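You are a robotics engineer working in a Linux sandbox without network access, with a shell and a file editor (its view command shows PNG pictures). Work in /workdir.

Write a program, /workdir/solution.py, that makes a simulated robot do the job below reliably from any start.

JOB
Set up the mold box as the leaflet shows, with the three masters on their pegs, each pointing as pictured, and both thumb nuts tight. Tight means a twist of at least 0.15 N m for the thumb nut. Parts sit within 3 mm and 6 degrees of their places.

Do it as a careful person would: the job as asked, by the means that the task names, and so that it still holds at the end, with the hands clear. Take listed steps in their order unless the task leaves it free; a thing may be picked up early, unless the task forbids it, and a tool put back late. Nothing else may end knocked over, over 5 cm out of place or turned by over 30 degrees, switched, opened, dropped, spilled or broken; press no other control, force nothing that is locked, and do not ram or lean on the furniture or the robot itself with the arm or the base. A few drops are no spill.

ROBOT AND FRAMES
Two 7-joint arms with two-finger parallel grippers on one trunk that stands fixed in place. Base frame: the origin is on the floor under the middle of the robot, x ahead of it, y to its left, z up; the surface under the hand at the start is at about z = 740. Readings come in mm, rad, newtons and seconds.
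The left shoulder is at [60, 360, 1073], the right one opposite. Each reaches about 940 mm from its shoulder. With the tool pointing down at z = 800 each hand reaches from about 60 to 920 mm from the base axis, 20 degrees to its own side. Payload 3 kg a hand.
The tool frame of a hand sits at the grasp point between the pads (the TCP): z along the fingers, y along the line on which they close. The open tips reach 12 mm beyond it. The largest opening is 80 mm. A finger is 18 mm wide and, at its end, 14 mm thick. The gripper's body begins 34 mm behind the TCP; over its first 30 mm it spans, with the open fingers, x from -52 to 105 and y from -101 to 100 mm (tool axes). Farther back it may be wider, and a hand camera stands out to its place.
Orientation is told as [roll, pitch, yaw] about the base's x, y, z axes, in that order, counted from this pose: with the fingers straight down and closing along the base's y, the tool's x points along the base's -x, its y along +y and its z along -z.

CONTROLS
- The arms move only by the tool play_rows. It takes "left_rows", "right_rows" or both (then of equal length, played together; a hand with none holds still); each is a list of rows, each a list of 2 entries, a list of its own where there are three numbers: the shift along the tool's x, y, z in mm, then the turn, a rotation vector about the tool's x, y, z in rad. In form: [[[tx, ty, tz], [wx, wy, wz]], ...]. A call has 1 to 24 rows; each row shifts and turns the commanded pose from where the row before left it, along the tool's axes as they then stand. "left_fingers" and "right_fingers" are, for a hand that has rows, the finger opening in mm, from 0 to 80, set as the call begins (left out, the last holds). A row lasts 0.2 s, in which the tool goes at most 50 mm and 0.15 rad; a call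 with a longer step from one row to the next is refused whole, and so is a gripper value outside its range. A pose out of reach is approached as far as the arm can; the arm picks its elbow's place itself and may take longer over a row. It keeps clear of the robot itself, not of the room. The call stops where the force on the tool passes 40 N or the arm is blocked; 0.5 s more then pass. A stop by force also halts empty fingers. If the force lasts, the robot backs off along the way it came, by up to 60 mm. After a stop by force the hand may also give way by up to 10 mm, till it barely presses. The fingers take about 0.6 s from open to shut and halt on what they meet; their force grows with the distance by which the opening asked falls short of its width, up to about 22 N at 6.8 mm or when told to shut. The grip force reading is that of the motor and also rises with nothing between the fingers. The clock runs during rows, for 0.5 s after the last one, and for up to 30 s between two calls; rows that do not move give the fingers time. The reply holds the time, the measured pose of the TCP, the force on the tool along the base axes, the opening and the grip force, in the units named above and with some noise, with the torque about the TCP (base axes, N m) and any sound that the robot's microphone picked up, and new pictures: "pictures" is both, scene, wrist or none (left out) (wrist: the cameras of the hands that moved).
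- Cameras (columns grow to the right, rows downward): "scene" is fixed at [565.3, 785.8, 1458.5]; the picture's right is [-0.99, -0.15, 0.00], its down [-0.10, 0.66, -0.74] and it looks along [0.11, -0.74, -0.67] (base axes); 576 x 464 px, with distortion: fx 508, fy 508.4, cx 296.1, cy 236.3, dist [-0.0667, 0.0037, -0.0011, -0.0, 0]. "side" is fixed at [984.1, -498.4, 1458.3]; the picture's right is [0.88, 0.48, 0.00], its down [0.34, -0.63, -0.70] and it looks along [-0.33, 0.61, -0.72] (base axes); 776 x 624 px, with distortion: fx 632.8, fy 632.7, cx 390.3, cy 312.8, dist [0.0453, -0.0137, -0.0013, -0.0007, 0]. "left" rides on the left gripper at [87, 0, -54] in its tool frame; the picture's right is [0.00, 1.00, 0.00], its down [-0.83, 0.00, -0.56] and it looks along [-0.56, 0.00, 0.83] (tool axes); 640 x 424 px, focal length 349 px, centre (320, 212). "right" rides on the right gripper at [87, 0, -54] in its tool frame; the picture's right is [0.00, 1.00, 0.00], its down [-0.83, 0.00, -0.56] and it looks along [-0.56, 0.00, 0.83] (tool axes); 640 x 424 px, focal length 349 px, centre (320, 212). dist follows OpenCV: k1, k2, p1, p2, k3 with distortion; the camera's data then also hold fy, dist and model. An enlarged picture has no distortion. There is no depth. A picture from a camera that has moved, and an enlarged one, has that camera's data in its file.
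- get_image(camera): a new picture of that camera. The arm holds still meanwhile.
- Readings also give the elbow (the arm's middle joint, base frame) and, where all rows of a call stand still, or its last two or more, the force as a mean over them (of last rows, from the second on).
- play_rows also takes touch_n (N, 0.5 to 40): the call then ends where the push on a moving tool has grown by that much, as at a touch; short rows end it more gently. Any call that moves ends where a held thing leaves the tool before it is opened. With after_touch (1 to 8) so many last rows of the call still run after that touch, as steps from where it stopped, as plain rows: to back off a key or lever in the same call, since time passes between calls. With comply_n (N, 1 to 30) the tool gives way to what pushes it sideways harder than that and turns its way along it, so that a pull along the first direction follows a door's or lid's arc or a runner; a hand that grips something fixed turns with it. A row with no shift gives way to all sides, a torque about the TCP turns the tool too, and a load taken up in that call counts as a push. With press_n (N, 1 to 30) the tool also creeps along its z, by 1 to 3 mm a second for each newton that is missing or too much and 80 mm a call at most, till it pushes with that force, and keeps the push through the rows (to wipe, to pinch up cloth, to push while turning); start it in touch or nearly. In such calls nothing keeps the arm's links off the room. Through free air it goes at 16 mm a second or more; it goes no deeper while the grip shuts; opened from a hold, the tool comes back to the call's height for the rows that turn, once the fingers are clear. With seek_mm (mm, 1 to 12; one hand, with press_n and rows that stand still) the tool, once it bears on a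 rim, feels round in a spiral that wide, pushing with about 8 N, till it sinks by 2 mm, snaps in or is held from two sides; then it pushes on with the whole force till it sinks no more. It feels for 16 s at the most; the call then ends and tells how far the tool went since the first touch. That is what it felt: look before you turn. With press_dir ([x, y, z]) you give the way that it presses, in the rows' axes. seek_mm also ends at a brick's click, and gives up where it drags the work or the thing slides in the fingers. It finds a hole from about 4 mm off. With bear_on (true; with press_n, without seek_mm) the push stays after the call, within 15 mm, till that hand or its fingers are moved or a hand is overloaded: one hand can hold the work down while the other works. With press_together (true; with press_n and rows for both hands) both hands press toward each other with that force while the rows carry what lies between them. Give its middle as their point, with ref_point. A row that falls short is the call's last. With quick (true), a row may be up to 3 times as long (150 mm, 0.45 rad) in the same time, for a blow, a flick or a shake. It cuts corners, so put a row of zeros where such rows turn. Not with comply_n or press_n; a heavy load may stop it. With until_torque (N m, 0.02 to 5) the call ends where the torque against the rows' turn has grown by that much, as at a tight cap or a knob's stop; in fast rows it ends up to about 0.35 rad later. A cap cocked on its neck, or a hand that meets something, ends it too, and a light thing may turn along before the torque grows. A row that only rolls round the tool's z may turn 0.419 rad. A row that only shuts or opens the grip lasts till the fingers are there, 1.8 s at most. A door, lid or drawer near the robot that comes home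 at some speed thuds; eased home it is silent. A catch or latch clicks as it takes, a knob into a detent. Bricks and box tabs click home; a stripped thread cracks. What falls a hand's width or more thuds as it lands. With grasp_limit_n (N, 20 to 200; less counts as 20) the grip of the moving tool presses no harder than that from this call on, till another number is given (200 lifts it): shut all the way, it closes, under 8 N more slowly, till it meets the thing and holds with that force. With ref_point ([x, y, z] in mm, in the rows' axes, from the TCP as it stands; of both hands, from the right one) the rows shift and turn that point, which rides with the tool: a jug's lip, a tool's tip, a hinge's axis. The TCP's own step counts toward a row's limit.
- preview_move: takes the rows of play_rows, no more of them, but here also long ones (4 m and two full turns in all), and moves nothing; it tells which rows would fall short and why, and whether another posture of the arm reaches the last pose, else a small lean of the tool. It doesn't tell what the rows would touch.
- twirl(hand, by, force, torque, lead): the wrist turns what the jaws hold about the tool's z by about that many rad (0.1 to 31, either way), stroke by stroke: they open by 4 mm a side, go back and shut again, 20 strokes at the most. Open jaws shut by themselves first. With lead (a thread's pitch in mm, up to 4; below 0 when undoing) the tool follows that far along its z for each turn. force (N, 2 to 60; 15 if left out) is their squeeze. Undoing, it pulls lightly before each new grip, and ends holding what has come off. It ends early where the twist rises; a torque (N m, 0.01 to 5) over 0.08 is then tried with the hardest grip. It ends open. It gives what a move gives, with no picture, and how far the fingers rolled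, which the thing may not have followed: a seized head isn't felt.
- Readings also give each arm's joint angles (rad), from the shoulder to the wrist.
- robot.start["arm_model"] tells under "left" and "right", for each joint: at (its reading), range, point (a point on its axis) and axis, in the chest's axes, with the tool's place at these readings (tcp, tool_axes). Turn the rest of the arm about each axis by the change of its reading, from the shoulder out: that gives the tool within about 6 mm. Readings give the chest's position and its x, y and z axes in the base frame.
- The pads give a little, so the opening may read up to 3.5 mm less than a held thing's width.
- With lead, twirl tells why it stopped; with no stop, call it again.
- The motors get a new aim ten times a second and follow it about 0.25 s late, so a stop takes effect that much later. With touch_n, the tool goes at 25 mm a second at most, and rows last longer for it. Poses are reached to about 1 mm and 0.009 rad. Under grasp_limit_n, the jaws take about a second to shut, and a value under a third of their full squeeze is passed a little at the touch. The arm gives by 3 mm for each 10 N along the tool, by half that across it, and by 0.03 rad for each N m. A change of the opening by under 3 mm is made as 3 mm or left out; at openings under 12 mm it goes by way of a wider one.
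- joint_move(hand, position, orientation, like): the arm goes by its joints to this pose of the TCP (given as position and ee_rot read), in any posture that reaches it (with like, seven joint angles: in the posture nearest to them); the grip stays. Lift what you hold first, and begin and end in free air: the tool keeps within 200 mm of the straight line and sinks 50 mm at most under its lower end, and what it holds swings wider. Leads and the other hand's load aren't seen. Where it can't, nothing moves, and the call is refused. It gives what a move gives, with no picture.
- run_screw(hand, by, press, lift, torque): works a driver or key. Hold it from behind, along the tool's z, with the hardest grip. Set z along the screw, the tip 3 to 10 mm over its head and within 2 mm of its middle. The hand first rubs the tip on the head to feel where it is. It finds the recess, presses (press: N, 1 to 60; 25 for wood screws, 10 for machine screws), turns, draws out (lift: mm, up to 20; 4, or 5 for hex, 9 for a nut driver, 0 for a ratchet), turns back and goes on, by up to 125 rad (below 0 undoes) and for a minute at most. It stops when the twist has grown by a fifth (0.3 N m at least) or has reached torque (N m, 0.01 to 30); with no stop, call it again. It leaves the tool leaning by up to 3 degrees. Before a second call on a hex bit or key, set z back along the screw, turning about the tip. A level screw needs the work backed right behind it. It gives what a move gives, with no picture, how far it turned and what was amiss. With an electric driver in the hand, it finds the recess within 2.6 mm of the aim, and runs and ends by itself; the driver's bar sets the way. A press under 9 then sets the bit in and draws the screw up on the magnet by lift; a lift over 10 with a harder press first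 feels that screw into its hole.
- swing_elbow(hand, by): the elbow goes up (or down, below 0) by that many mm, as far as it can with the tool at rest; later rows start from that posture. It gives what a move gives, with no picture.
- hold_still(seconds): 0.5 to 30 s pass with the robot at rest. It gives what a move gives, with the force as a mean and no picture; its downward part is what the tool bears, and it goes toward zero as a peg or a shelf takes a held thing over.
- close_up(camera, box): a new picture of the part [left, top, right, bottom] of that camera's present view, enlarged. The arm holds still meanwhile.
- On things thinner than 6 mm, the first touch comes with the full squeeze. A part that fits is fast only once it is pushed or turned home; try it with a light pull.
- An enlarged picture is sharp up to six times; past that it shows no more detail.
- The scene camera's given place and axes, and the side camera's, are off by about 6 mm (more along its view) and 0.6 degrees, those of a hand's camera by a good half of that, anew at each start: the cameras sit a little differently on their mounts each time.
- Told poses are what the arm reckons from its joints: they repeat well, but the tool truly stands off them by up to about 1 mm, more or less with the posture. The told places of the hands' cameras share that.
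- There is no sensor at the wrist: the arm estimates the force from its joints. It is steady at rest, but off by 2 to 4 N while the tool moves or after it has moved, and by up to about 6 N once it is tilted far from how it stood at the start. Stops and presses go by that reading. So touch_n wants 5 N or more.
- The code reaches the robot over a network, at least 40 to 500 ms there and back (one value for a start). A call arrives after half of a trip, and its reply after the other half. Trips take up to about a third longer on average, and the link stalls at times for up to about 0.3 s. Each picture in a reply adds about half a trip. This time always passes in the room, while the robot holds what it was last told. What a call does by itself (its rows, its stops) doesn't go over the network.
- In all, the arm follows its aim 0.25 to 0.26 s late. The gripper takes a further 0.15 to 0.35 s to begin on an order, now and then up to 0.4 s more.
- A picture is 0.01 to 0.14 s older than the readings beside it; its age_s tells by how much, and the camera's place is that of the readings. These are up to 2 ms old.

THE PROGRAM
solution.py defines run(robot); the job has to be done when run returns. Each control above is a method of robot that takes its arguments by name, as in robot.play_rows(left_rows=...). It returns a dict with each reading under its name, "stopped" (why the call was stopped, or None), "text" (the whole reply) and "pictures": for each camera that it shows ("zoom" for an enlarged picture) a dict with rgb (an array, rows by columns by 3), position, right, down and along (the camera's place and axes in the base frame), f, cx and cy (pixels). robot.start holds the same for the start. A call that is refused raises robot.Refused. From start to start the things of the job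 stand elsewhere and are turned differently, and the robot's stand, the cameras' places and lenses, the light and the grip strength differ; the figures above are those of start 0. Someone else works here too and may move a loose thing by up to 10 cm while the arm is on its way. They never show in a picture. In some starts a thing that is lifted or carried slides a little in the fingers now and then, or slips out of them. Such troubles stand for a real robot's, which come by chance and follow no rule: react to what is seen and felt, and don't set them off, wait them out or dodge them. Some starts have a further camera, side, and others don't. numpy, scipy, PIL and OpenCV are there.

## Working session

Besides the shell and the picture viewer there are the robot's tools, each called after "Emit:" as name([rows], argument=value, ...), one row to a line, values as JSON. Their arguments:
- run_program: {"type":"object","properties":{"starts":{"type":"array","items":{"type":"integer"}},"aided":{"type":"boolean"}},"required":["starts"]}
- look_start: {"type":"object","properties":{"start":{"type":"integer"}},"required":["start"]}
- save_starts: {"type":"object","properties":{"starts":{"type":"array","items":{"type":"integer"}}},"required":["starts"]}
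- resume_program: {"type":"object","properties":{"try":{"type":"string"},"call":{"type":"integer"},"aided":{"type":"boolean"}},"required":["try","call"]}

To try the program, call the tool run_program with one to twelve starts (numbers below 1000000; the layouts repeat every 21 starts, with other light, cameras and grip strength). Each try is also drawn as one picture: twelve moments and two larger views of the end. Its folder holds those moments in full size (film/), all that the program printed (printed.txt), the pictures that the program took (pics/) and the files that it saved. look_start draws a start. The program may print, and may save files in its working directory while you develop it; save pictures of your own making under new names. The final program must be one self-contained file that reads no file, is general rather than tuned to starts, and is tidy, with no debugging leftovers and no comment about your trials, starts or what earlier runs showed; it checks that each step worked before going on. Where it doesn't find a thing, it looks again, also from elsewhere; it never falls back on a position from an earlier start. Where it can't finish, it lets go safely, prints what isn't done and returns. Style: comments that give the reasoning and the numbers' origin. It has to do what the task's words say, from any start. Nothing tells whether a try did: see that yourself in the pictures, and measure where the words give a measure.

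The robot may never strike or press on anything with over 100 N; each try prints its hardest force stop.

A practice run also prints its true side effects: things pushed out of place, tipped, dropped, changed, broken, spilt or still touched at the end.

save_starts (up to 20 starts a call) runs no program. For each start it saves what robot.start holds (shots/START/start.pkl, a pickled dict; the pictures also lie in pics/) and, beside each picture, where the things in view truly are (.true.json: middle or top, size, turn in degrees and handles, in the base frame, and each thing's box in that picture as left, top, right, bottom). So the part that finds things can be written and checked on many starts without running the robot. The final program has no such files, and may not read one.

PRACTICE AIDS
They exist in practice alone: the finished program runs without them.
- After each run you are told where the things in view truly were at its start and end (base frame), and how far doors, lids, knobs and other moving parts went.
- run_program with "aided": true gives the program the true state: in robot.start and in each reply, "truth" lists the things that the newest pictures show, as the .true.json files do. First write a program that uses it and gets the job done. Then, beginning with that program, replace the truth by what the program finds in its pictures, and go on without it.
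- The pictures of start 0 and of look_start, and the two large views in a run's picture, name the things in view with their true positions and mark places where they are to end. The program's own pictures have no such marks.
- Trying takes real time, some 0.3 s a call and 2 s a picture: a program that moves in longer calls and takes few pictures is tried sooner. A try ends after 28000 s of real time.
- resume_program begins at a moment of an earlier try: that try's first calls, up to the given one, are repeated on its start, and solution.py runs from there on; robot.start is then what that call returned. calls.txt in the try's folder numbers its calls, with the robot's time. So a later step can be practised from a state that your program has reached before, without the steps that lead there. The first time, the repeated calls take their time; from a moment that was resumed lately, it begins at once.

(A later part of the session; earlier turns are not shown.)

```bash
cd /workdir && cat src/80_work.py src/05_dbg.py; cat tmp/t43.py tmp/t44.py tmp/ed.py
```

```text
# ---------------------------------------------------------------------------
# Moving about and looking
# ---------------------------------------------------------------------------


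def yaw_of(tool):
    return heading(tool[:3, :3] @ DOWN)


def bearing(arm, point):
    return math.atan2(*(point[:2] - arm.shoulder[:2])[::-1])


def load_points(arm):
    return arm.load and apply(arm.load.place, arm.load.kind.points[::3])


def fingers_of(arm):
    return [(Shape(finger_prisms(arm.opening), 30), arm.at)]


class Looker:
    """Moves the hands clear of all that is known, and keeps that knowledge up to date."""

    def __init__(self, robot):
        self.robot, self.scene = robot, None
        self.arms = [Arm(robot, "left"), Arm(robot, "right")]

    def other(self, arm):
        return self.arms[arm is self.arms[0]]

    def nearest_arm(self, point):
        return min(self.arms, key=lambda arm: np.linalg.norm(point - arm.shoulder))

    def relief(self, without=None):
        return Relief(self.scene.things(without) if self.scene else [])

    def check(self, arm, stop):
        """Raises Trouble if a move was stopped or the fingers have shut on nothing."""
        if arm.load and arm.opening < 2:
            self.lose(arm)
        if stop:
            raise Trouble(f"the {arm.name} arm stopped: {stop}")

    def lose(self, arm):
        load, arm.load = arm.load, None
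        self.scene.last_seen[load.kind] = apply(arm.at, load.middle) * (1, 1, 0) + (0, 0, BASE_TOP)
        raise Trouble(f"the {load.kind.name} slipped out of the fingers")

    def travel(self, arm, goal, fingers=None):
        """Takes the hand to the goal; an arm whose posture has drifted first sets that right."""
        arm.raise_elbow()
        if arm.drift > 1.1:
            self.park(arm)
        self.check(arm, arm.play(self.route(arm, goal, fingers), fingers))
        log("   at", arm.name, arm.joints)  #DBG

    def route(self, arm, goal, fingers=None):
        """Poses straight to the goal if there is room, else up, across and down."""
        relief, ends = self.relief(), [arm.aim, goal]
        while True:
            way = np.array(ends[:1] + arm.path(*ends, 7))
            room = relief.headroom(way, max(arm.opening, fingers or 0), 10, load_points(arm)).min()
            level = min(end[2, 3] for end in ends) + 10
            if room > 12 or level > 1100:
                break
            ends = [raised(end, max(0, level - end[2, 3])) for end in ends]
        poses, last = [], arm.aim
        for end, step in zip(ends + [goal], (20, 20 if arm.load else 45, 20)):
            if apart(last, end) > (0, 1e-3):
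                poses += arm.path(last, end, step) + [end]  # the pause keeps the corner sharp
                last = end
        return poses

    def use(self, arm):
        """Takes the other hand out of this one's way."""
        self.park(self.other(arm))

    def park(self, arm):
        """Takes the hand up and aside, where it has the room to get back its posture of rest."""
        position = [380, 400 * arm.side, 1070]
        home = pose(position, DOWN)
        if apart(arm.at, home)[0] < 20:
            return
        arm.raise_elbow()
        stop = arm.play(self.route(arm, home))
        if stop:  # a move by the joints may sink 50 mm
            arm.move(raised(arm.aim, max(0, 980 - arm.aim[2, 3])))
        if (stop or arm.drift > 0.3) and arm.unwind(position):
            stop = None
        self.check(arm, stop)

    def look_at(self, arm, point, yaw, distance, fingers=None):
        """A picture with the point in its middle."""
        self.use(arm)
        tool = viewpoint(arm, self.relief(), point, yaw, distance, load=load_points(arm))
        if tool is None:
            raise Trouble(f"the {arm.name} arm has no view of {np.round(point)}")
        self.travel(arm, tool, fingers)
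        return arm.picture()

    def overview(self, arm, shift=0):
        """Four pictures from 340 mm up, which cover this arm's half of the table."""
        self.use(arm)
        views = []
        for x, y, lean in ((520, 330, 0.15), (680, 330, 0), (680, 100, 0), (520, 100, 0.15)):
            self.travel(arm, pose((x - shift, arm.side * (y + 2 * shift), 1080), tool_axes(0, lean)))
            views.append(arm.picture())
        return views

    def survey(self):
        """Finds the base, calibrates the cameras on it, and finds all the rest."""
        views = []
        for arm in self.arms:
            own = self.overview(arm)
            arm.table = commonest_colour(own)
            for view in own:
                view.table = arm.table
            views += own
        base = find_base(views)
        close = [self.look_at(arm, base[:3, 3], bearing(arm, base[:3, 3]) + off, 250)
                 for arm in self.arms[::-1] for off in (-0.9, 0.9)]
        base = calibrate(self.arms, views + close, base)
        log("base", fmt(base), versus(BASE, base, close[-1]), [fmt(a.mount, a.told_mount) for a in self.arms])  #DBG
        self.scene = Scene(views, base)
        self.scene.update(views, FAMILIES[:4])
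        log("loose", [p.kind.name[:7] for p in self.scene.loose])  #DBG

    def read_leaflet(self):
        """The masters' seats, from a close view of the leaflet's drawing."""
        drawing = self.scene.leaflet @ DRAWING
        point, facing = drawing[:3, 3], math.atan2(-drawing[1, 2], -drawing[0, 2])
        near = self.nearest_arm(point)
        for arm, off, distance in ((near, 0, 260), (self.other(near), 0, 300), (near, 0.4, 200), (near, -0.4, 200)):
            try:
                self.look_at(arm, point, facing + off, distance)
                return read_drawing(arm.close_up(point, 60), self.scene.leaflet)
            except Trouble as trouble:
                print(f"Looking again: {trouble}")
        self.survey()
        raise Trouble("the leaflet can't be read")

    def track_base(self, arm, view):
        """Refits the base in this view. Its height is left a little free, as the arm's
        own reckoning is off by up to a millimetre in a way that changes with its posture."""
        scene, box = self.scene, self.scene.box()
        others = [(part.kind, part.place) for part in scene.loose]
        others += [(arm.load.kind, view.tool @ arm.load.place)] if arm.load else []

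        def refit(start):
            flat = pose((*start[:2, 3], BASE_TOP), about_z(heading(start)))
            return fit(box, start, [view], stiffness((4, 4, 1), (0.2, 0.2, 2)), (5, 2, 1, 0.6), others, flat)

        result = refit(scene.base)
        if result.support < 0.87:
            wider = max((refit(scene.base @ way) for way in ROUND_ABOUT), key=lambda result: result.support)
            log("  base wider %.2f -> %.2f" % (result.support, wider.support))  #DBG
            result = wider if wider.support > result.support + 0.05 else result
        log("  base", view.number, "%.2f/%d" % (result.support, result.count), fmt(result.place, scene.base), versus(BASE, result.place, view))  #DBG
        note("base", view, place=result.place)  #DBG
        if result.support < 0.68 or result.count < 40:
            scene.base_lost = True
            raise Trouble("the base is not where it was")
        scene.base = result.place

    def find_base_again(self, arm):
        """Finds a base that has been moved; it is taken to have turned by less than a quarter."""
        scene, old = self.scene, self.scene.base
        views = [self.look_at(arm, old[:3, 3], bearing(arm, old[:3, 3]) + off, 380) for off in (-0.9, 0, 0.9)]
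        within = (np.linalg.norm(GRID - old[:2, 3], axis=2) < 260) & (GRID[..., 0] > scene.table_edge)
        new = find_base(views, scene.box(), within)
        scene.base = min((new, new @ HALF_TURN), key=lambda place: apart(place, old)[1])
        log("  base again", fmt(scene.base, old))  #DBG
        try:
            for view in views:
                self.track_base(arm, view)
        except Trouble:
            scene.base = old
            raise
        scene.base_lost = False

    def track_load(self, arm, view, fresh=False):
        """Refits the held part in this view.

        One camera hardly tells nearer from higher. But a part just gripped is still at its
        old height, and later it can only slide down and swing between the pads.
        """
        load, others = arm.load, self.scene.things()
        # A frame at the TCP with y along the closing line and z as nearly down as can be.
        plumb = pose(axes=turn((0, math.atan2(-view.tool[2, 0], -view.tool[2, 2]), 0)))

        def refit(start, mm, degrees, reaches):
            prior = carried_over(stiffness(mm, degrees), inverse(plumb) @ start)
            return fit(load.kind, view.tool @ start, [view], prior, reaches, others)

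        if fresh:
            result = refit(load.place, (1.2, 0.7, 0.4), (2, 2, 5), (2.5, 1.2, 0.7))
        else:
            result = refit(load.place, (0.2, 0.3, 1), (0.7, 1.5, 0.7), (2, 1, 0.7))
        if result.score < 0.9:
            if fresh:
                slips = [pose((x, 0, 0), about_z(a * DEG)) for x in (0, -4, 4) for a in (0, -14, 14)]
            else:
                slips = [pose((0, 0, z), turn((0, a * DEG, 0))) for z in (0, 3, 7) for a in range(-40, 41, 8)]
            wider = max((refit(plumb @ slip @ inverse(plumb) @ load.place, (1.5, 0.7, 2), (3, 5, 5), (4, 2, 1, 0.7))
                         for slip in slips), key=lambda result: result.score)
            log("  wider %.2f -> %.2f" % (result.score, wider.score))  #DBG
            result = wider if wider.score > result.score + 0.12 else result
        if fresh and load.kind is NUT:  # seen from this near, it is plain which way up it is
            turned = overturned(NUT, inverse(view.tool) @ result.place)
            result = max([result] + [refit(pose((0, 0, z)) @ turned, 1.5, 2, (2.5, 1.2, 0.7)) for z in (0, -3, 3)],
                         key=lambda result: nut_merit(result, [view]))
        place = inverse(view.tool) @ result.place
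        log("  load", view.number, "%.2f %.2f/%d" % (result.support, result.detail, result.count), fmt(place, load.place), "w", arm.opening, versus(load.kind, result.place, view))  #DBG
        note("load", view, kind=load.kind.name, place=result.place)  #DBG
        if result.support < 0.4:
            raise Trouble(f"the {load.kind.name} isn't in the fingers as it should be")
        load.place = place

    def locate(self, part, views):
        """Refits a loose part in close views."""
        kind = part.kind
        result = identify([kind], part.middle, views, self.scene.things(part), part.place)[1]
        log("  locate", kind.name, [v.number for v in views], "%.2f %.2f/%d" % (result.support, result.detail, result.count), fmt(result.place), versus(kind, result.place, views[-1]))  #DBG
        for v in views: note("locate", v, kind=kind.name, place=result.place)  #DBG
        if result.support < 0.65:
            self.scene.forget(part)
            raise Trouble(f"the {kind.name} is not where it was")
        # The star's socket is taken to be where it was before.
        part.place = min((result.place @ t for t in kind.looks[:max(1, len(kind.looks) // 2)]),
                         key=lambda place: apart(place, part.place)[1])

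    def search(self, kind):
        """Looks for a missing part: round where it was last seen, then over the whole table."""
        family = [kinds for kinds in FAMILIES if kind in kinds]
        point, support = self.scene.last_seen.pop(kind, None), 0
        if point is not None:
            arm = self.nearest_arm(point)
            support = self.scene.update([self.look_at(arm, point, bearing(arm, point) + off, 330, 80)
                                         for off in (-0.9, 0, 0.9)], family)
        for shift in (0, 40):
            if support < 0.75 - shift / 200 or not self.scene.lying(kind):
                support = max(support, self.scene.update(
                    [view for arm in self.arms for view in self.overview(arm, shift)], family))
        if not self.scene.lying(kind):
            raise Trouble(f"no {kind.name} can be found")


import pickle, time, traceback  #DBG
def log(*a):  #DBG
    with open('log.txt', 'a') as fh: print(f'[{CLOCK[0]:.0f}]', *a, file=fh)  #DBG
CLOCK = [0]; SEEN = []; ONLY = ()  #DBG
def said(reply):  #DBG
    keys = ('clock', 'left_', 'right_', 'chest', 'left joints allow', 'right joints allow')  #DBG
    return ' | '.join(l for l in reply['text'].splitlines() if l.strip() and not l.startswith(keys))[:330]  #DBG
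def keep(view, reply):  #DBG
    view.truth = reply.get('truth'); view.number = len(SEEN); SEEN.append(1)  #DBG
    d = {k: v for k, v in view.__dict__.items() if k not in ('rgb', 'cache')}  #DBG
    d['png'] = cv2.imencode('.jpg', view.rgb.astype(np.uint8), [1, 97, cv2.IMWRITE_JPEG_SAMPLING_FACTOR, cv2.IMWRITE_JPEG_SAMPLING_FACTOR_444])[1]  #DBG
    with open('views.pkl', 'ab') as fh: pickle.dump(d, fh)  #DBG
    return view  #DBG
def note(tag, view, **kw):  #DBG
    with open('notes.pkl', 'ab') as fh: pickle.dump(dict(tag=tag, number=view.number, **kw), fh)  #DBG
def fmt(p, ref=None):  #DBG
    d = difference(p, np.eye(4) if ref is None else ref)  #DBG
    return '(%.1f %.1f %.1f | %.1f %.1f %.1f)' % (*d[:3], *(d[3:] / DEG))  #DBG
def versus(kind, place, view):  #DBG
    c = apply(place, kind.middle if kind is not BASE else (0, 0, 23.5))  #DBG
    T = [t for t in view.truth or [] if getattr(kind, 'name', 'base') in t['name']]  #DBG
    if not T: return ''  #DBG
    t = min(T, key=lambda t: np.linalg.norm(c - t['centre']))  #DBG
    return 'true-est %s dyaw %.0f tilt %s' % ((t['centre'] - c).round(1).tolist(), wrap(t['yaw'] * DEG - heading(place)) / DEG, t['tilt'])  #DBG
def score(robot):  #DBG
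    T = robot.get_image(camera='scene').get('truth')  #DBG
    if not T: return  #DBG
    B = [t for t in T if 'base' in t['name']]  #DBG
    if not B: return log('SCORE no base')  #DBG
    back = inverse(pose((*B[0]['centre'][:2], BASE_TOP), about_z(B[0]['yaw'] * DEG))); bad = []; n = 0  #DBG
    want = {'heart': (34, 0, 8, 0, 360), 'star': (0, 0, 8, 0, 72), 'drop': (34, 2.2, 8, 0, 360), 'short': (56, 0, 16, 90, 180), 'long': (0, 36, 16, 0, 180), 'clamp': (75, 0, 42.5, 90, 180), 'thumb': (75, 0, 56.5, 0, 1)}  #DBG
    for t in T:  #DBG
        w = want.get(t['name'].split()[0])  #DBG
        if w:  #DBG
            n += 1; c = np.abs(apply(back, t['centre'])); a = wrap(t['yaw'] - B[0]['yaw'] - w[3], w[4])  #DBG
            if np.abs(c[:2] - w[:2]).max() > 2.6 or abs(c[2] - w[2]) > 1.1 or abs(a) > 5 or t['tilt'] > 3: bad.append((t['name'], (c - w[:3]).round(1).tolist(), a, t['tilt']))  #DBG
    log('SCORE', 'BAD' if bad else 'ok', n, bad)  #DBG
__name__='x'
exec(open('/workdir/tmp/show.py').read())
import time
for kind in (NUT,HEART,STAR,DROP,BAR,SHORT_WALL,LONG_WALL):
    costs=np.where(kind.grips[:,2,2]<-0.7,0,np.inf)+kind.costs
    rng=np.random.default_rng(0); res=[]; t=time.time()
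    under=np.where(kind.grips[:,2,2]>0.3)[0] if kind not in WALLS else np.where(np.abs(kind.grips[:,2,2])<0.1)[0]
    for k in rng.choice(under,min(12,len(under)),replace=False):
        f=shared_grips(kind,kind.grips[k],kind.widths[k]-(1.4 if kind is NUT else 0),costs,12)
        res.append('%.2f:%d'%(kind.grips[k][2,2],len(f)))
    print(kind.name,len(kind.grips),sorted(res),'%.1fs'%((time.time()-t)/12))
import sys
__name__='x'
exec(open('/workdir/tmp/show.py').read())
import time
print(len(HAND))
class R:
    class Refused(Exception): pass
for run in sys.argv[1:]:
    V,sc=scene_of(run); S=[V[n] for n in range(12)]
    sc.loose=sc.racked(); sc.update(S,FAMILIES[:4])
    r=R(); r.start=pickle.load(open(sorted(glob.glob('/workdir/shots/*/start.pkl'))[0],'rb'))
    job=Job(r); job.scene=sc; out=[]; t=time.time()
    for idx in (2,3):
        kind,seat=PAIRS[idx]
        box=[(o,w@p) for o,p in PAIRS[:idx] for w in (np.eye(4),HALF_TURN)]
        for part in sc.lying(kind):
            c=[]
            for seated in ([],box):
                sc.seated=seated
                c.append(min((g.cost for w in (np.eye(4),HALF_TURN) for g in job.options([part],w@seat)),default=np.inf))
            sc.seated=[]
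            out.append('%s(%d,%d) %.1f>%.1f'%(kind.name[-3:],*part.middle[:2],*c))
    print('L%d'%(int(run.split('start')[1])%21),' | '.join(out),'%.0fs'%(time.time()-t),flush=True)
def sub(f,a,b,count=1):
    p='/workdir/src/'+f; s=open(p).read()
    assert s.count(a)>=1, (f,a[:60])
    assert count!=1 or s.count(a)==1, ('many',f,a[:60])
    open(p,'w').write(s.replace(a,b))
def between(f,a,z,b):
    """replace from the start of a up to (not including) z"""
    p='/workdir/src/'+f; s=open(p).read()
    i=s.index(a); j=s.index(z,i) if z else len(s)
    open(p,'w').write(s[:i]+b+s[j:])
```

```bash
cd /workdir && cat src/60_scene.py src/20_arm.py
```

```text
# ---------------------------------------------------------------------------
# What is known of the table
# ---------------------------------------------------------------------------

FLAT = stiffness((8, 8, 0.01), (0.01, 0.01, 4))  # a thing that stands on a known level
# Starting points for the fit of a base that is only roughly known.
ROUND_ABOUT = [pose((x, y, 0), about_z(a * DEG)) for x in (0, -8, 8) for y in (0, -8, 8) for a in (0, -7, 7)]


def find_base(views, box=BASE, within=True):
    """The base's pose from scratch; the orange triangle tells its front from its back."""
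    chart = within * from_above(views, ["dark"] if box is BASE else ["dark", "teal"], BASE_TOP).sum(0)
    results = [fit(box, raised(place, BASE_TOP - TABLE_Z) @ way, views, FLAT, (10, 6, 4))
               for place in best_patches(chart, rectangle(-102, 102, -68, 68),
                                         rectangle(-118, 118, -84, 84), np.arange(0, 180, 4) * DEG, 3)
               for way in ([np.eye(4)] if box is BASE else ROUND_ABOUT)]
    place = max(results, key=lambda result: result.support * result.count / (result.count + 100)).place
    spots = at_height(TRIANGLE.mean(0) + np.mgrid[-8:9, -8:9].reshape(2, -1).T, 0)

    def orange(p):
        return sum(sample(likeness(v, "orange"), v.project(apply(p, spots))[0][None]).sum()
                   for v in views if v.shows(v.project(apply(p, spots))[0]).all())
    return max((place, place @ HALF_TURN), key=orange)


def find_pads(views):
    """Where one hand's pictures show its own pads, as a fitted pose in its tool frame."""
    view = copy.copy(views[0])
    view.rgb = np.median([v.rgb for v in views], 0)
    view.camera, view.opening = inverse(view.tool) @ view.camera, None
    lines, inward = pad_lines(views[0].opening)
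    shifts = np.mgrid[-12:13, -12:13, -12:13].reshape(3, -1).T
    light = np.log(view.rgb.mean(2) + 5)
    outer, inner = (sample(light, view.project(shifts[:, None] + lines.edges[:, :3] + k * inward)[0])
                    for k in (-0.8, 0.8))
    start = pose(shifts[np.argmax(np.sum(outer - inner, 1))])
    return fit(lines, start, [view], stiffness(3, 0.02), (1.2, 0.8, 0.5))


def calibrate(arms, views, base):
    """Finds how the hand cameras truly sit, and with that the base's pose.

    The pads, always in view, fix where a camera is. The base, flat and the same
    from every side, fixes how it is turned. The views are corrected in place.
    """
    names = [arm.name for arm in arms]

    def sighting(name, camera, result, true, mm, degrees):
        scatter = np.linalg.inv(result.weights + 1e-6 * np.eye(6)) + np.linalg.inv(stiffness(mm, degrees))
        return (6 * names.index(name), camera, inverse(camera) @ result.place, true,
                np.linalg.cholesky(np.linalg.inv(scatter)).T)

    def residuals(x, sightings):
        # The brief gives the mounts as off by some 4 mm and 0.35 degrees.
        out = [x[:12] / np.tile([4, 4, 4, 0.35 * DEG, 0.35 * DEG, 0.35 * DEG], 2)]
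        for k, camera, seen, true, root in sightings:
            true = nudged(base, (x[12], x[13], 0, 0, 0, x[14])) if true is None else true
            out.append(root @ difference(true, nudged(camera, x[k:k + 6]) @ seen))
        return np.concatenate(out)

    for reaches in ((10, 6, 3, 1.5, 0.8), (2, 1, 0.6)):
        sightings = []
        for arm in arms:
            own = [view for view in views if view.hand == arm.name]
            pads = find_pads(own)
            if pads.support > 0.6:
                sightings.append(sighting(arm.name, arm.mount, pads, np.eye(4), 0.1, 5))
            for view in own:
                result = fit(BASE, base, [view], stiffness(10, 1), reaches)
                if result.support > 0.7 and result.count > 150:
                    # Beside the edges' noise, the told tool pose errs by some 0.7 mm.
                    sightings.append(sighting(arm.name, view.camera, result, None, 0.7, 0.15))
        x = least_squares(residuals, np.zeros(15), args=(sightings,), loss="soft_l1",
                          x_scale=[1, 1, 1, .005, .005, .005] * 2 + [1, 1, .005]).x
        base = nudged(base, (x[12], x[13], 0, 0, 0, x[14]))
        for k, arm in enumerate(arms):
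            arm.mount = nudged(arm.mount, x[6 * k:6 * k + 6])
        for view in views:
            view.camera = view.tool @ arms[names.index(view.hand)].mount
    return base


def find_flat(shape, starts, views):
    """The best fit of a thing that stands on the table, from these rough poses."""
    return max((fit(shape, start, views, FLAT, (6, 3, 1.5)) for start in starts),
               key=lambda result: result.support)


def read_drawing(view, leaflet):
    """Each master's seat on the base as the leaflet's drawing from above has it."""
    # The survey sees the sheet's foot from afar, which leaves the drawing some 6 mm in doubt.
    place = max((fit(LEAFLET, leaflet @ pose((u, v, 0)), [view], stiffness(4, 1), (4, 2, 1, 0.6))
                 for u in (0, -5, 5) for v in (0, -6, 6)), key=lambda result: result.support).place @ DRAWING
    slips = np.mgrid[-4:5, -4:5].reshape(2, -1, 1).transpose(1, 2, 0) / 2  # up to 2 mm each way

    def mean(image, points, seat):
        drawn = DRAWING_SCALE * apply(seat, at_height((points + slips).reshape(-1, 2), 0))
        return sample(image, view.project(apply(place, drawn))[0].reshape(len(slips), -1, 2)).mean(1)

    def clear_best(options, score):
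        scores = [np.max(score(option)) for option in options]
        if sorted(scores)[-2] > 0.75 * max(scores) - 0.01:
            raise Trouble("the leaflet's drawing is not clear")
        return options[np.argmax(scores)]

    # The triangle tells which way round the base is drawn.
    core = (TRIANGLE + 2 * TRIANGLE.mean(0)) / 3
    place = place @ clear_best([np.eye(4), HALF_TURN], lambda way: mean(likeness(view, "orange"), core, way))
    seats, light = {}, view.rgb.max(2) / view.table.max()
    for kind in MASTERS:
        # Colour tells the peg. It blurs more than brightness, which tells the way it points.
        peg = clear_best([pose((k * PEG_PITCH, 0, 0)) for k in (-1, 0, 1)],
                         lambda seat: mean(likeness(view, kind.colour), arc(4), seat))
        rim, ways = along_outline(kind.prisms[0].outline, 1.0)
        outward = ways[:, ::-1] * (1, -1)
        seats[kind] = clear_best([peg @ pose(axes=about_z(q * math.pi / 2)) for q in range(4)],
                                 lambda seat: mean(light, rim - 1.6 * outward, seat)
                                 - mean(light, rim + 0.3 * outward, seat))
    return seats


def nearest_views(views, point, count=3):
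    """The views that show the point largest, clear of the picture's edge and the fingers."""
    def distance(view):
        pixels, depth = view.project(point)
        clear = view.shows(pixels, 15) and not covered(view, [], 15)[tuple(pixels.astype(int)[::-1])]
        return depth / view.f + (0 if clear else 100)
    return sorted(views, key=distance)[:count]


class Part:
    def __init__(self, kind, place):
        self.kind, self.place = kind, place

    @property
    def middle(self):
        return apply(self.place, self.kind.middle)


def upright_wall(part):
    return part.kind in WALLS and tilt(part.place) < 20 * DEG


class Scene:
    """The fixtures, the base, the parts that lie about and those that sit in the box."""

    def __init__(self, views, base):
        self.base, self.base_lost, self.seated, self.last_seen = base, False, [], {}
        table, wood, white = from_above(views, ["table", "wood", "white"], TABLE_Z + 6)
        rows = cv2.blur(table.mean(1)[:, None], (1, 3))[:, 0]
        self.table_edge = GRID[np.argmax(rows[4:110] - rows[:106]) + 2, 0, 0]
        wood[GRID[..., 0] < self.table_edge] = 0
        near_square = np.arange(-8, 9, 2) * DEG
        woods = best_patches(wood, rectangle(-105, 105, -98, 98), rectangle(-125, 125, -118, 118),
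                             near_square, 2)
        woods = [[place @ pose((0, v, 0)) for v in (-8, 0, 8)] for place in woods]
        # The rack is the one under the long walls.
        teal = from_above(views, ["teal"], TABLE_Z + 40)[0]
        woods.sort(key=lambda starts: teal[np.abs(GRID - starts[1][:2, 3]).max(2) < 105].sum())
        self.board, self.rack = (find_flat(shape, starts, views).place
                                 for shape, starts in zip((BOARD, RACK), woods))
        white[GRID[..., 0] < self.table_edge + 100] = 0
        feet = best_patches(white, rectangle(-210, 210, 0, 20), rectangle(-240, 240, -20, 20),
                            np.arange(-120, -59, 1.5) * DEG, 2)
        self.leaflet = find_flat(LEAFLET, [foot @ pose((u, v, 0)) for foot in feet
                                           for u in (-5, 5) for v in (-8, 0, 8)], views).place
        self.loose = self.racked()

    def racked(self):
        """The walls as they would stand in the rack's slots."""
        return [Part(WALLS[k % 2], self.rack @ pose((x, 0, 5), about_z(math.pi / 2))) for k, x in enumerate(RACK_SLOTS)]

    def things(self, without=None):
        """All that is known to stand on the table, as (shape, pose) pairs."""
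        return ([(BASE, self.base), (RACK, self.rack), (BOARD, self.board), (LEAFLET, self.leaflet)]
                + [(kind, self.base @ seat) for kind, seat in self.seated]
                + [(part.kind, part.place) for part in self.loose if part is not without])

    def box(self):
        """The base with what is seated on it, as one shape. The walls' edges count too, but only
        once all four are in: till they interlock, each can lean by 5 degrees."""
        if not self.seated:
            return BASE
        box = copy.copy(BASE)
        carried = [(kind, Prism(p.outline, p.z0, p.z1, seat @ p.frame))
                   for kind, seat in self.seated for p in kind.prisms]
        box.prisms = BASE.prisms + [prism for _, prism in carried]
        walls = [prism.edges(6) for kind, prism in carried if kind in WALLS]
        box.edges = np.concatenate([BASE.edges] + (walls if len(walls) == 4 else []))
        return box

    def lying(self, kind):
        """The loose parts of this kind to choose from; one that lies on the base has to go first."""
        parts = [part for part in self.loose if part.kind is kind]
        return [part for part in parts
                if np.all(np.abs(apply(inverse(self.base), part.middle)[:2]) < (110, 76))] or parts

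    def forget(self, part):
        self.loose.remove(part)
        self.last_seen[part.kind] = part.middle

    def shown(self, kind, place, views, others):
        """The share of the part's visible outline that has its colour just inside, or None."""
        values = []
        for view in views:
            points, _, across, sort = kind.seen_edges(place, view, others + fingers_in(view))
            pixels = view.project((points - 2 * across)[sort > 0])[0]
            if len(pixels) > 15:
                values.append(sample(likeness(view, kind.colour), pixels[None])[0])
        return np.concatenate(values).mean() if values else None

    def update(self, views, families):
        """Forgets parts of these families that are gone from their places, and finds new ones.
        Returns the best support of those."""
        best = 0
        for kinds in families:
            for part in [part for part in self.loose if part.kind in kinds]:
                share = self.shown(part.kind, part.place, views, self.things(part))
                if share is not None and share < 0.3:
                    self.forget(part)
            for near, guess in self.leads(kinds, views):
                close, things = nearest_views(views, near), self.things()
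                kind, result = identify(kinds, near, close, things, guess)
                log("  patch", kind.name, near.round(), "%.2f %.2f" % (result.support, result.detail), (fmt(result.place), self.shown(kind, result.place, close, things)) if result.support else "")  #DBG
                if result.support > 0.55 and (self.shown(kind, result.place, close, things) or 0) > 0.4:
                    self.loose.append(Part(kind, result.place))
                    best = max(best, result.support)
        return best

    def leads(self, kinds, views):
        """Yields points at which there may be a new part, each with a guess at its pose or None."""
        # A wall that has dropped back into its slot is seen edge on, and hardly makes a patch.
        for part in self.racked():
            if part.kind in kinds and all(np.linalg.norm(part.middle - known.middle) > 25 for known in self.loose):
                yield part.middle, part.place
        # A part lies on the table or a board, or else on top of something taller.
        for heights in (np.full(GRID.shape[:2], TABLE_Z + 14), Relief(self.things()).under(GRID, 8) + 10):
            yield from ((near, None) for near in self.patches(kinds, views, heights))

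    def patches(self, kinds, views, heights):
        """Middles of the patches of the kinds' colour, at these heights, that no known thing accounts for."""
        skip, found = look_alikes(kinds[0], self.things()), []
        chart = from_above(views, [kinds[0].colour], heights, skip)[0]
        chart[GRID[..., 0] < self.table_edge + 4] = 0
        chart[apply(inverse(self.leaflet), at_height(GRID.reshape(-1, 2), 0))[:, 1].reshape(chart.shape) > 120] = 0
        mask = cv2.morphologyEx((chart > 0.4).astype(np.uint8), cv2.MORPH_OPEN, np.ones((3, 3)))
        count, labels = cv2.connectedComponents(mask)
        # In mm^2, a patch is from a sixth (of a wall: its edge) to four times the part's face.
        face = np.prod(np.sort(np.ptp(kinds[0].corners, axis=0))[1:])
        for cells in (labels == k for k in range(1, count)):
            if min(0.15 * face, 300) < cells.sum() * CELL ** 2 < 4 * face:
                found.append(np.r_[GRID[cells].mean(0), heights[cells].mean() - 2])
        return found


FAMILIES = ((HEART,), (DROP,), (STAR, NUT), (BAR,), (SHORT_WALL,), (LONG_WALL,))


# ---------------------------------------------------------------------------
# The arms
# ---------------------------------------------------------------------------

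# Link lengths, from the joint points in robot.start["arm_model"].
UPPER_ARM, FOREARM, WRIST_OFFSET, WRIST_TO_TCP = 326.6, 392.8, 88.0, 207.0
FOREARM_KINK = math.atan2(82.5, 384.0)  # joint 5's axis against the elbow-wrist line
FULL_STRETCH = UPPER_ARM + FOREARM
# Where a hand camera is meant to sit on its tool (the brief's figures).
CAMERA_NOMINAL = pose((87, 0, -54), np.array(
    [[0, 1, 0], [-0.8269, 0, -0.5623], [-0.5623, 0, 0.8269]]).T)


class Trouble(Exception):
    """A step didn't work; the caller looks again and retries, or gives up."""


class View:
    """A picture with its pinhole camera, and the hand's state if it rides on one."""

    def __init__(self, picture, arm):
        self.rgb = np.asarray(picture["rgb"], np.float32)
        self.f, self.centre = picture["f"], np.array([picture["cx"], picture["cy"]])
        self.tool = told_camera(picture) @ inverse(arm.told_mount)
        self.camera = self.tool @ arm.mount
        self.opening, self.hand, self.table = arm.opening, arm.name, arm.table
        self.size = np.array(self.rgb.shape[1::-1])
        self.cache = {}

    def project(self, points):
        """Pixels (whole numbers are pixel centres) and depths of base-frame points."""
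        local = apply(inverse(self.camera), points)
        depth = local[..., 2]
        pixels = self.f * local[..., :2] / np.maximum(depth, 1.0)[..., None]
        return pixels + self.centre - 0.5, depth

    def rays(self, pixels):
        xy = (np.asarray(pixels, float) + 0.5 - self.centre) / self.f
        return unit(np.concatenate([xy, np.ones_like(xy[..., :1])], -1) @ self.camera[:3, :3].T)

    def on_level(self, pixels, z):
        rays, eye = self.rays(pixels), self.camera[:3, 3]
        return eye + rays * ((z - eye[2]) / np.minimum(rays[..., 2:], -1e-3))

    def shows(self, pixels, margin=0):
        return np.all((pixels >= margin) & (pixels <= self.size - 1 - margin), -1)


def told_camera(picture):
    axes = np.array([picture["right"], picture["down"], picture["along"]], float).T
    u, _, vt = np.linalg.svd(axes)
    return pose(picture["position"], u @ vt)


class Arm:
    """Moves one hand to absolute poses and takes its camera's pictures."""

    def __init__(self, robot, name):
        self.robot, self.name = robot, name
        start = robot.start
        model = start["arm_model"][name]
        self.shoulder = np.array(start["chest position"]) + model["point"][0]
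        # The left arm counts its last joint with the tool's yaw, the right against it.
        self.twist_sign = math.copysign(1, model["axis"][6][2])
        self.twist_range = sorted(self.twist_sign * q for q in model["range"][6])
        self.side = 1 if name == "left" else -1
        self.read(start)
        self.aim = self.at.copy()
        # The start's posture, with the elbow and the wrist's bend brought into one upright plane.
        self.rest = (self.joints * (0, 1, 0, 1, 0, 1, 0)).tolist()
        self.shunned = []  # poses that it has failed to get to
        picture = start["pictures"][name]
        self.lens = picture["f"], np.array(np.shape(picture["rgb"])[1::-1])
        self.told_mount = inverse(self.at) @ told_camera(picture)
        self.mount = self.told_mount.copy()
        self.table = None  # the table's colour as this hand's camera has it
        self.load = None  # the part in the fingers, its pose in the tool's frame

    def read(self, reply):
        axes = Rotation.from_euler("xyz", reply[self.name + "_ee_rot"]).as_matrix() @ DOWN
        self.at = pose(reply[self.name + "_position"], axes)
        self.opening = reply[self.name + "_gripper_width"]
        self.force = np.array(reply[self.name + "_force"], float)
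        self.torque = np.array(reply[self.name + "_wrist_torque"], float)
        self.joints = np.array(reply[self.name + "_joint angles"], float)
        self.twist = self.twist_sign * self.joints[6]
        self.reply = reply
        CLOCK[0] = reply["clock"]  #DBG

    def posture(self, tools):
        """For tool poses: mm of stretch to spare, the last joint's twist, the wrist's bend and its place.

        The elbow is taken to stand in the upright plane through shoulder and wrist, which
        is how the arm carries it over this table. The bend is below 0 where the hand points
        above the forearm's line: joint 6 allows only 0.58 rad of that before the wrist turns over.
        """
        tools = np.asarray(tools)
        x, z = tools[..., :3, 0], tools[..., :3, 2]
        behind = tools[..., :3, 3] - WRIST_TO_TCP * z - self.shoulder
        fore = unit(behind * (1, 1, 0))
        for _ in range(6):
            across = unit(np.cross((0, 0, 1), fore))
            below = np.cross(across, fore)
            down, aside = np.sum(z * below, -1), np.abs(np.sum(z * across, -1))
            # With hand and forearm nearly in line, the wrist's offset keeps to the upper side.
            out = fore - np.maximum(0, 0.35 - down - aside)[..., None] * below
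            out = unit(out - z * np.sum(out * z, -1, keepdims=True))
            wrist = behind - WRIST_OFFSET * out
            span = np.linalg.norm(wrist, axis=-1)
            elbow = np.arccos(np.clip((span ** 2 + FOREARM ** 2 - UPPER_ARM ** 2)
                                      / (2 * span * FOREARM), -1, 1))
            slope = (np.arcsin(wrist[..., 2] / span) - elbow - FOREARM_KINK)[..., None]
            fore = unit(wrist * (1, 1, 0)) * np.cos(slope) + np.sin(slope) * (0, 0, 1)
        twist = np.arctan2(np.sum(np.cross(out, x) * z, -1), -np.sum(out * x, -1))
        middle = np.mean(self.twist_range)
        return FULL_STRETCH - span, middle + wrap(twist - middle), down + 0.4 * aside, self.shoulder + wrist

    @property
    def drift(self):
        """How far (rad) the elbow has swung out of that plane, or the wrist beyond a quarter turn.

        The arm has a joint to spare, which wanders with every straight move."""
        return max(abs(self.joints[2]), abs(self.joints[4]) - 1.1)

    def path(self, start, goal, step):
        """Poses on the straight way, turning the way round that the last joint allows."""
        leans = [turn_of(swing((0, 0, -1), p[:3, 2])) for p in (start, goal)]
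        yaws = [heading(turn(-lean) @ p[:3, :3] @ DOWN) for lean, p in zip(leans, (start, goal))]
        bearings = [math.atan2(*(p[:2, 3] - self.shoulder[:2])[::-1]) for p in (start, goal)]
        twists = self.posture([start, goal])[1]
        rough = twists[1] - twists[0] + bearings[1] - bearings[0]
        spin = rough + wrap(yaws[1] - yaws[0] - rough)
        shift = goal[:3, 3] - start[:3, 3]
        # A row may turn 0.15 rad at most.
        count = max(1, math.ceil(np.linalg.norm(shift) / step),
                    math.ceil(math.hypot(spin, np.linalg.norm(leans[1] - leans[0])) / 0.125))
        return [pose(start[:3, 3] + k * shift,
                     turn(leans[0] + k * (leans[1] - leans[0])) @ tool_axes(yaws[0] + k * spin))
                for k in np.arange(1, count + 1) / count]

    def play(self, poses, fingers=None, **options):
        """Runs through the poses; returns why the arm stopped early, or None."""
        if fingers is not None:
            options[self.name + "_fingers"] = float(np.clip(fingers, 0, 80))
        for first in range(0, len(poses), 24):
            rows, last = [], self.aim
            for p in poses[first:first + 24]:
                change = inverse(last) @ p
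                rows.append(np.round([change[:3, 3], turn_of(change[:3, :3])], 6).tolist())
                last = p
            self.command(self.robot.play_rows, **{self.name + "_rows": rows}, **options)
            self.aim = last
            if self.reply["stopped"] or options.keys() & {"press_n"}: log("   <", self.name, said(self.reply))  #DBG
            distance, angle = apart(self.at, self.aim)
            # Rows count from the commanded pose. It is kept while the arm follows it within its
            # 1 mm and 0.009 rad, or gives way to a push; else the robot has put it where the tool is.
            distance -= options.get("touch_n", 0) / 2
            if self.reply["stopped"] or distance > 3.5 or angle > 0.035 or "press_n" in options:
                self.aim = self.at.copy()
            if self.reply["stopped"]:
                return self.reply["stopped"]
            if (distance > 8 or angle > 0.07) and "press_n" not in options:
                log("   SHORT", self.name, fmt(self.at, last), self.joints, said(self.reply))  #DBG
                self.shunned.append(poses[-1])
                return "it fell short"
        return None

    def command(self, control, **arguments):
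        try:
            self.read(control(**arguments))
        except self.robot.Refused as refusal:
            raise Trouble(f"a move was refused: {refusal}") from refusal

    def raise_elbow(self):
        """Swings an elbow that has drifted back up; the hand stays where it is."""
        if abs(self.joints[2]) > 0.6:
            self.command(self.robot.swing_elbow, hand=self.name, by=300)
            self.aim = self.at.copy()
            log("   elbow", self.name, self.joints)  #DBG

    def unwind(self, position):
        """Goes by the joints to hang upright at this position, in the posture of rest, and returns
        whether it got there. A shoulder that has turned over needs a way by a place farther out."""
        log("   unwind", self.name, self.joints)  #DBG
        for stops in ([0], [140, 0], [240, 0]):
            try:
                for ahead in stops:
                    self.command(self.robot.joint_move, hand=self.name, orientation=[0, 0, 0], like=self.rest,
                                 position=[position[0] + ahead, *position[1:]])
                    self.aim = self.at.copy()
                return True
            except Trouble:
                log("   unwind refused", stops)  #DBG
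                continue
        return False

    def move(self, *goals, step=45.0, fingers=None, **options):
        poses, last = [], self.aim
        for goal in goals:
            poses += self.path(last, goal, step)
            last = goal
        return self.play(poses, fingers, **options)

    def creep(self, goal, step=10.0, **options):
        """A short move that allows for the lag of half a millimetre that friction leaves."""
        return self.move(goal @ inverse(self.at) @ self.aim, step=step, **options)

    def roll(self, angle, step, **options):
        """Turns the tool about its own z; pointing down, a positive angle is clockwise."""
        count = max(1, math.ceil(abs(angle) / step))
        return self.play([self.aim @ pose(axes=about_z(angle * (k + 1) / count)) for k in range(count)], **options)

    def press(self, force, rows=3, **options):
        """Pushes straight down with this force, however the tool leans."""
        return self.play([self.aim] * rows, press_n=force, press_dir=(-self.aim[2, :3]).tolist(), **options)

    def set_fingers(self, opening):
        # The gripper may take 0.75 s to begin and 0.6 s to travel; the call adds 0.5 s.
        self.play([self.aim] * 4, opening)

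    def picture(self):
        reply = self.robot.get_image(camera=self.name)
        return keep(View(reply["pictures"][self.name], self), reply)  #DBG
        return View(reply["pictures"][self.name], self)

    def close_up(self, point, radius):
        """An enlarged picture of what lies within the radius of the point."""
        x, y, depth = apply(inverse(self.at @ self.mount), point)
        f, size = self.lens
        # It gains detail up to six times.
        half = size * np.clip(f * radius / depth / size[1], 1 / 12, 1 / 2)
        middle = np.clip(f * np.array([x, y]) / depth + size / 2, half, size - half)
        reply = self.robot.close_up(camera=self.name, box=[int(v) for v in (*(middle - half), *(middle + half))])
        return keep(View(reply["pictures"]["zoom"], self), reply)  #DBG
        return View(reply["pictures"]["zoom"], self)
```

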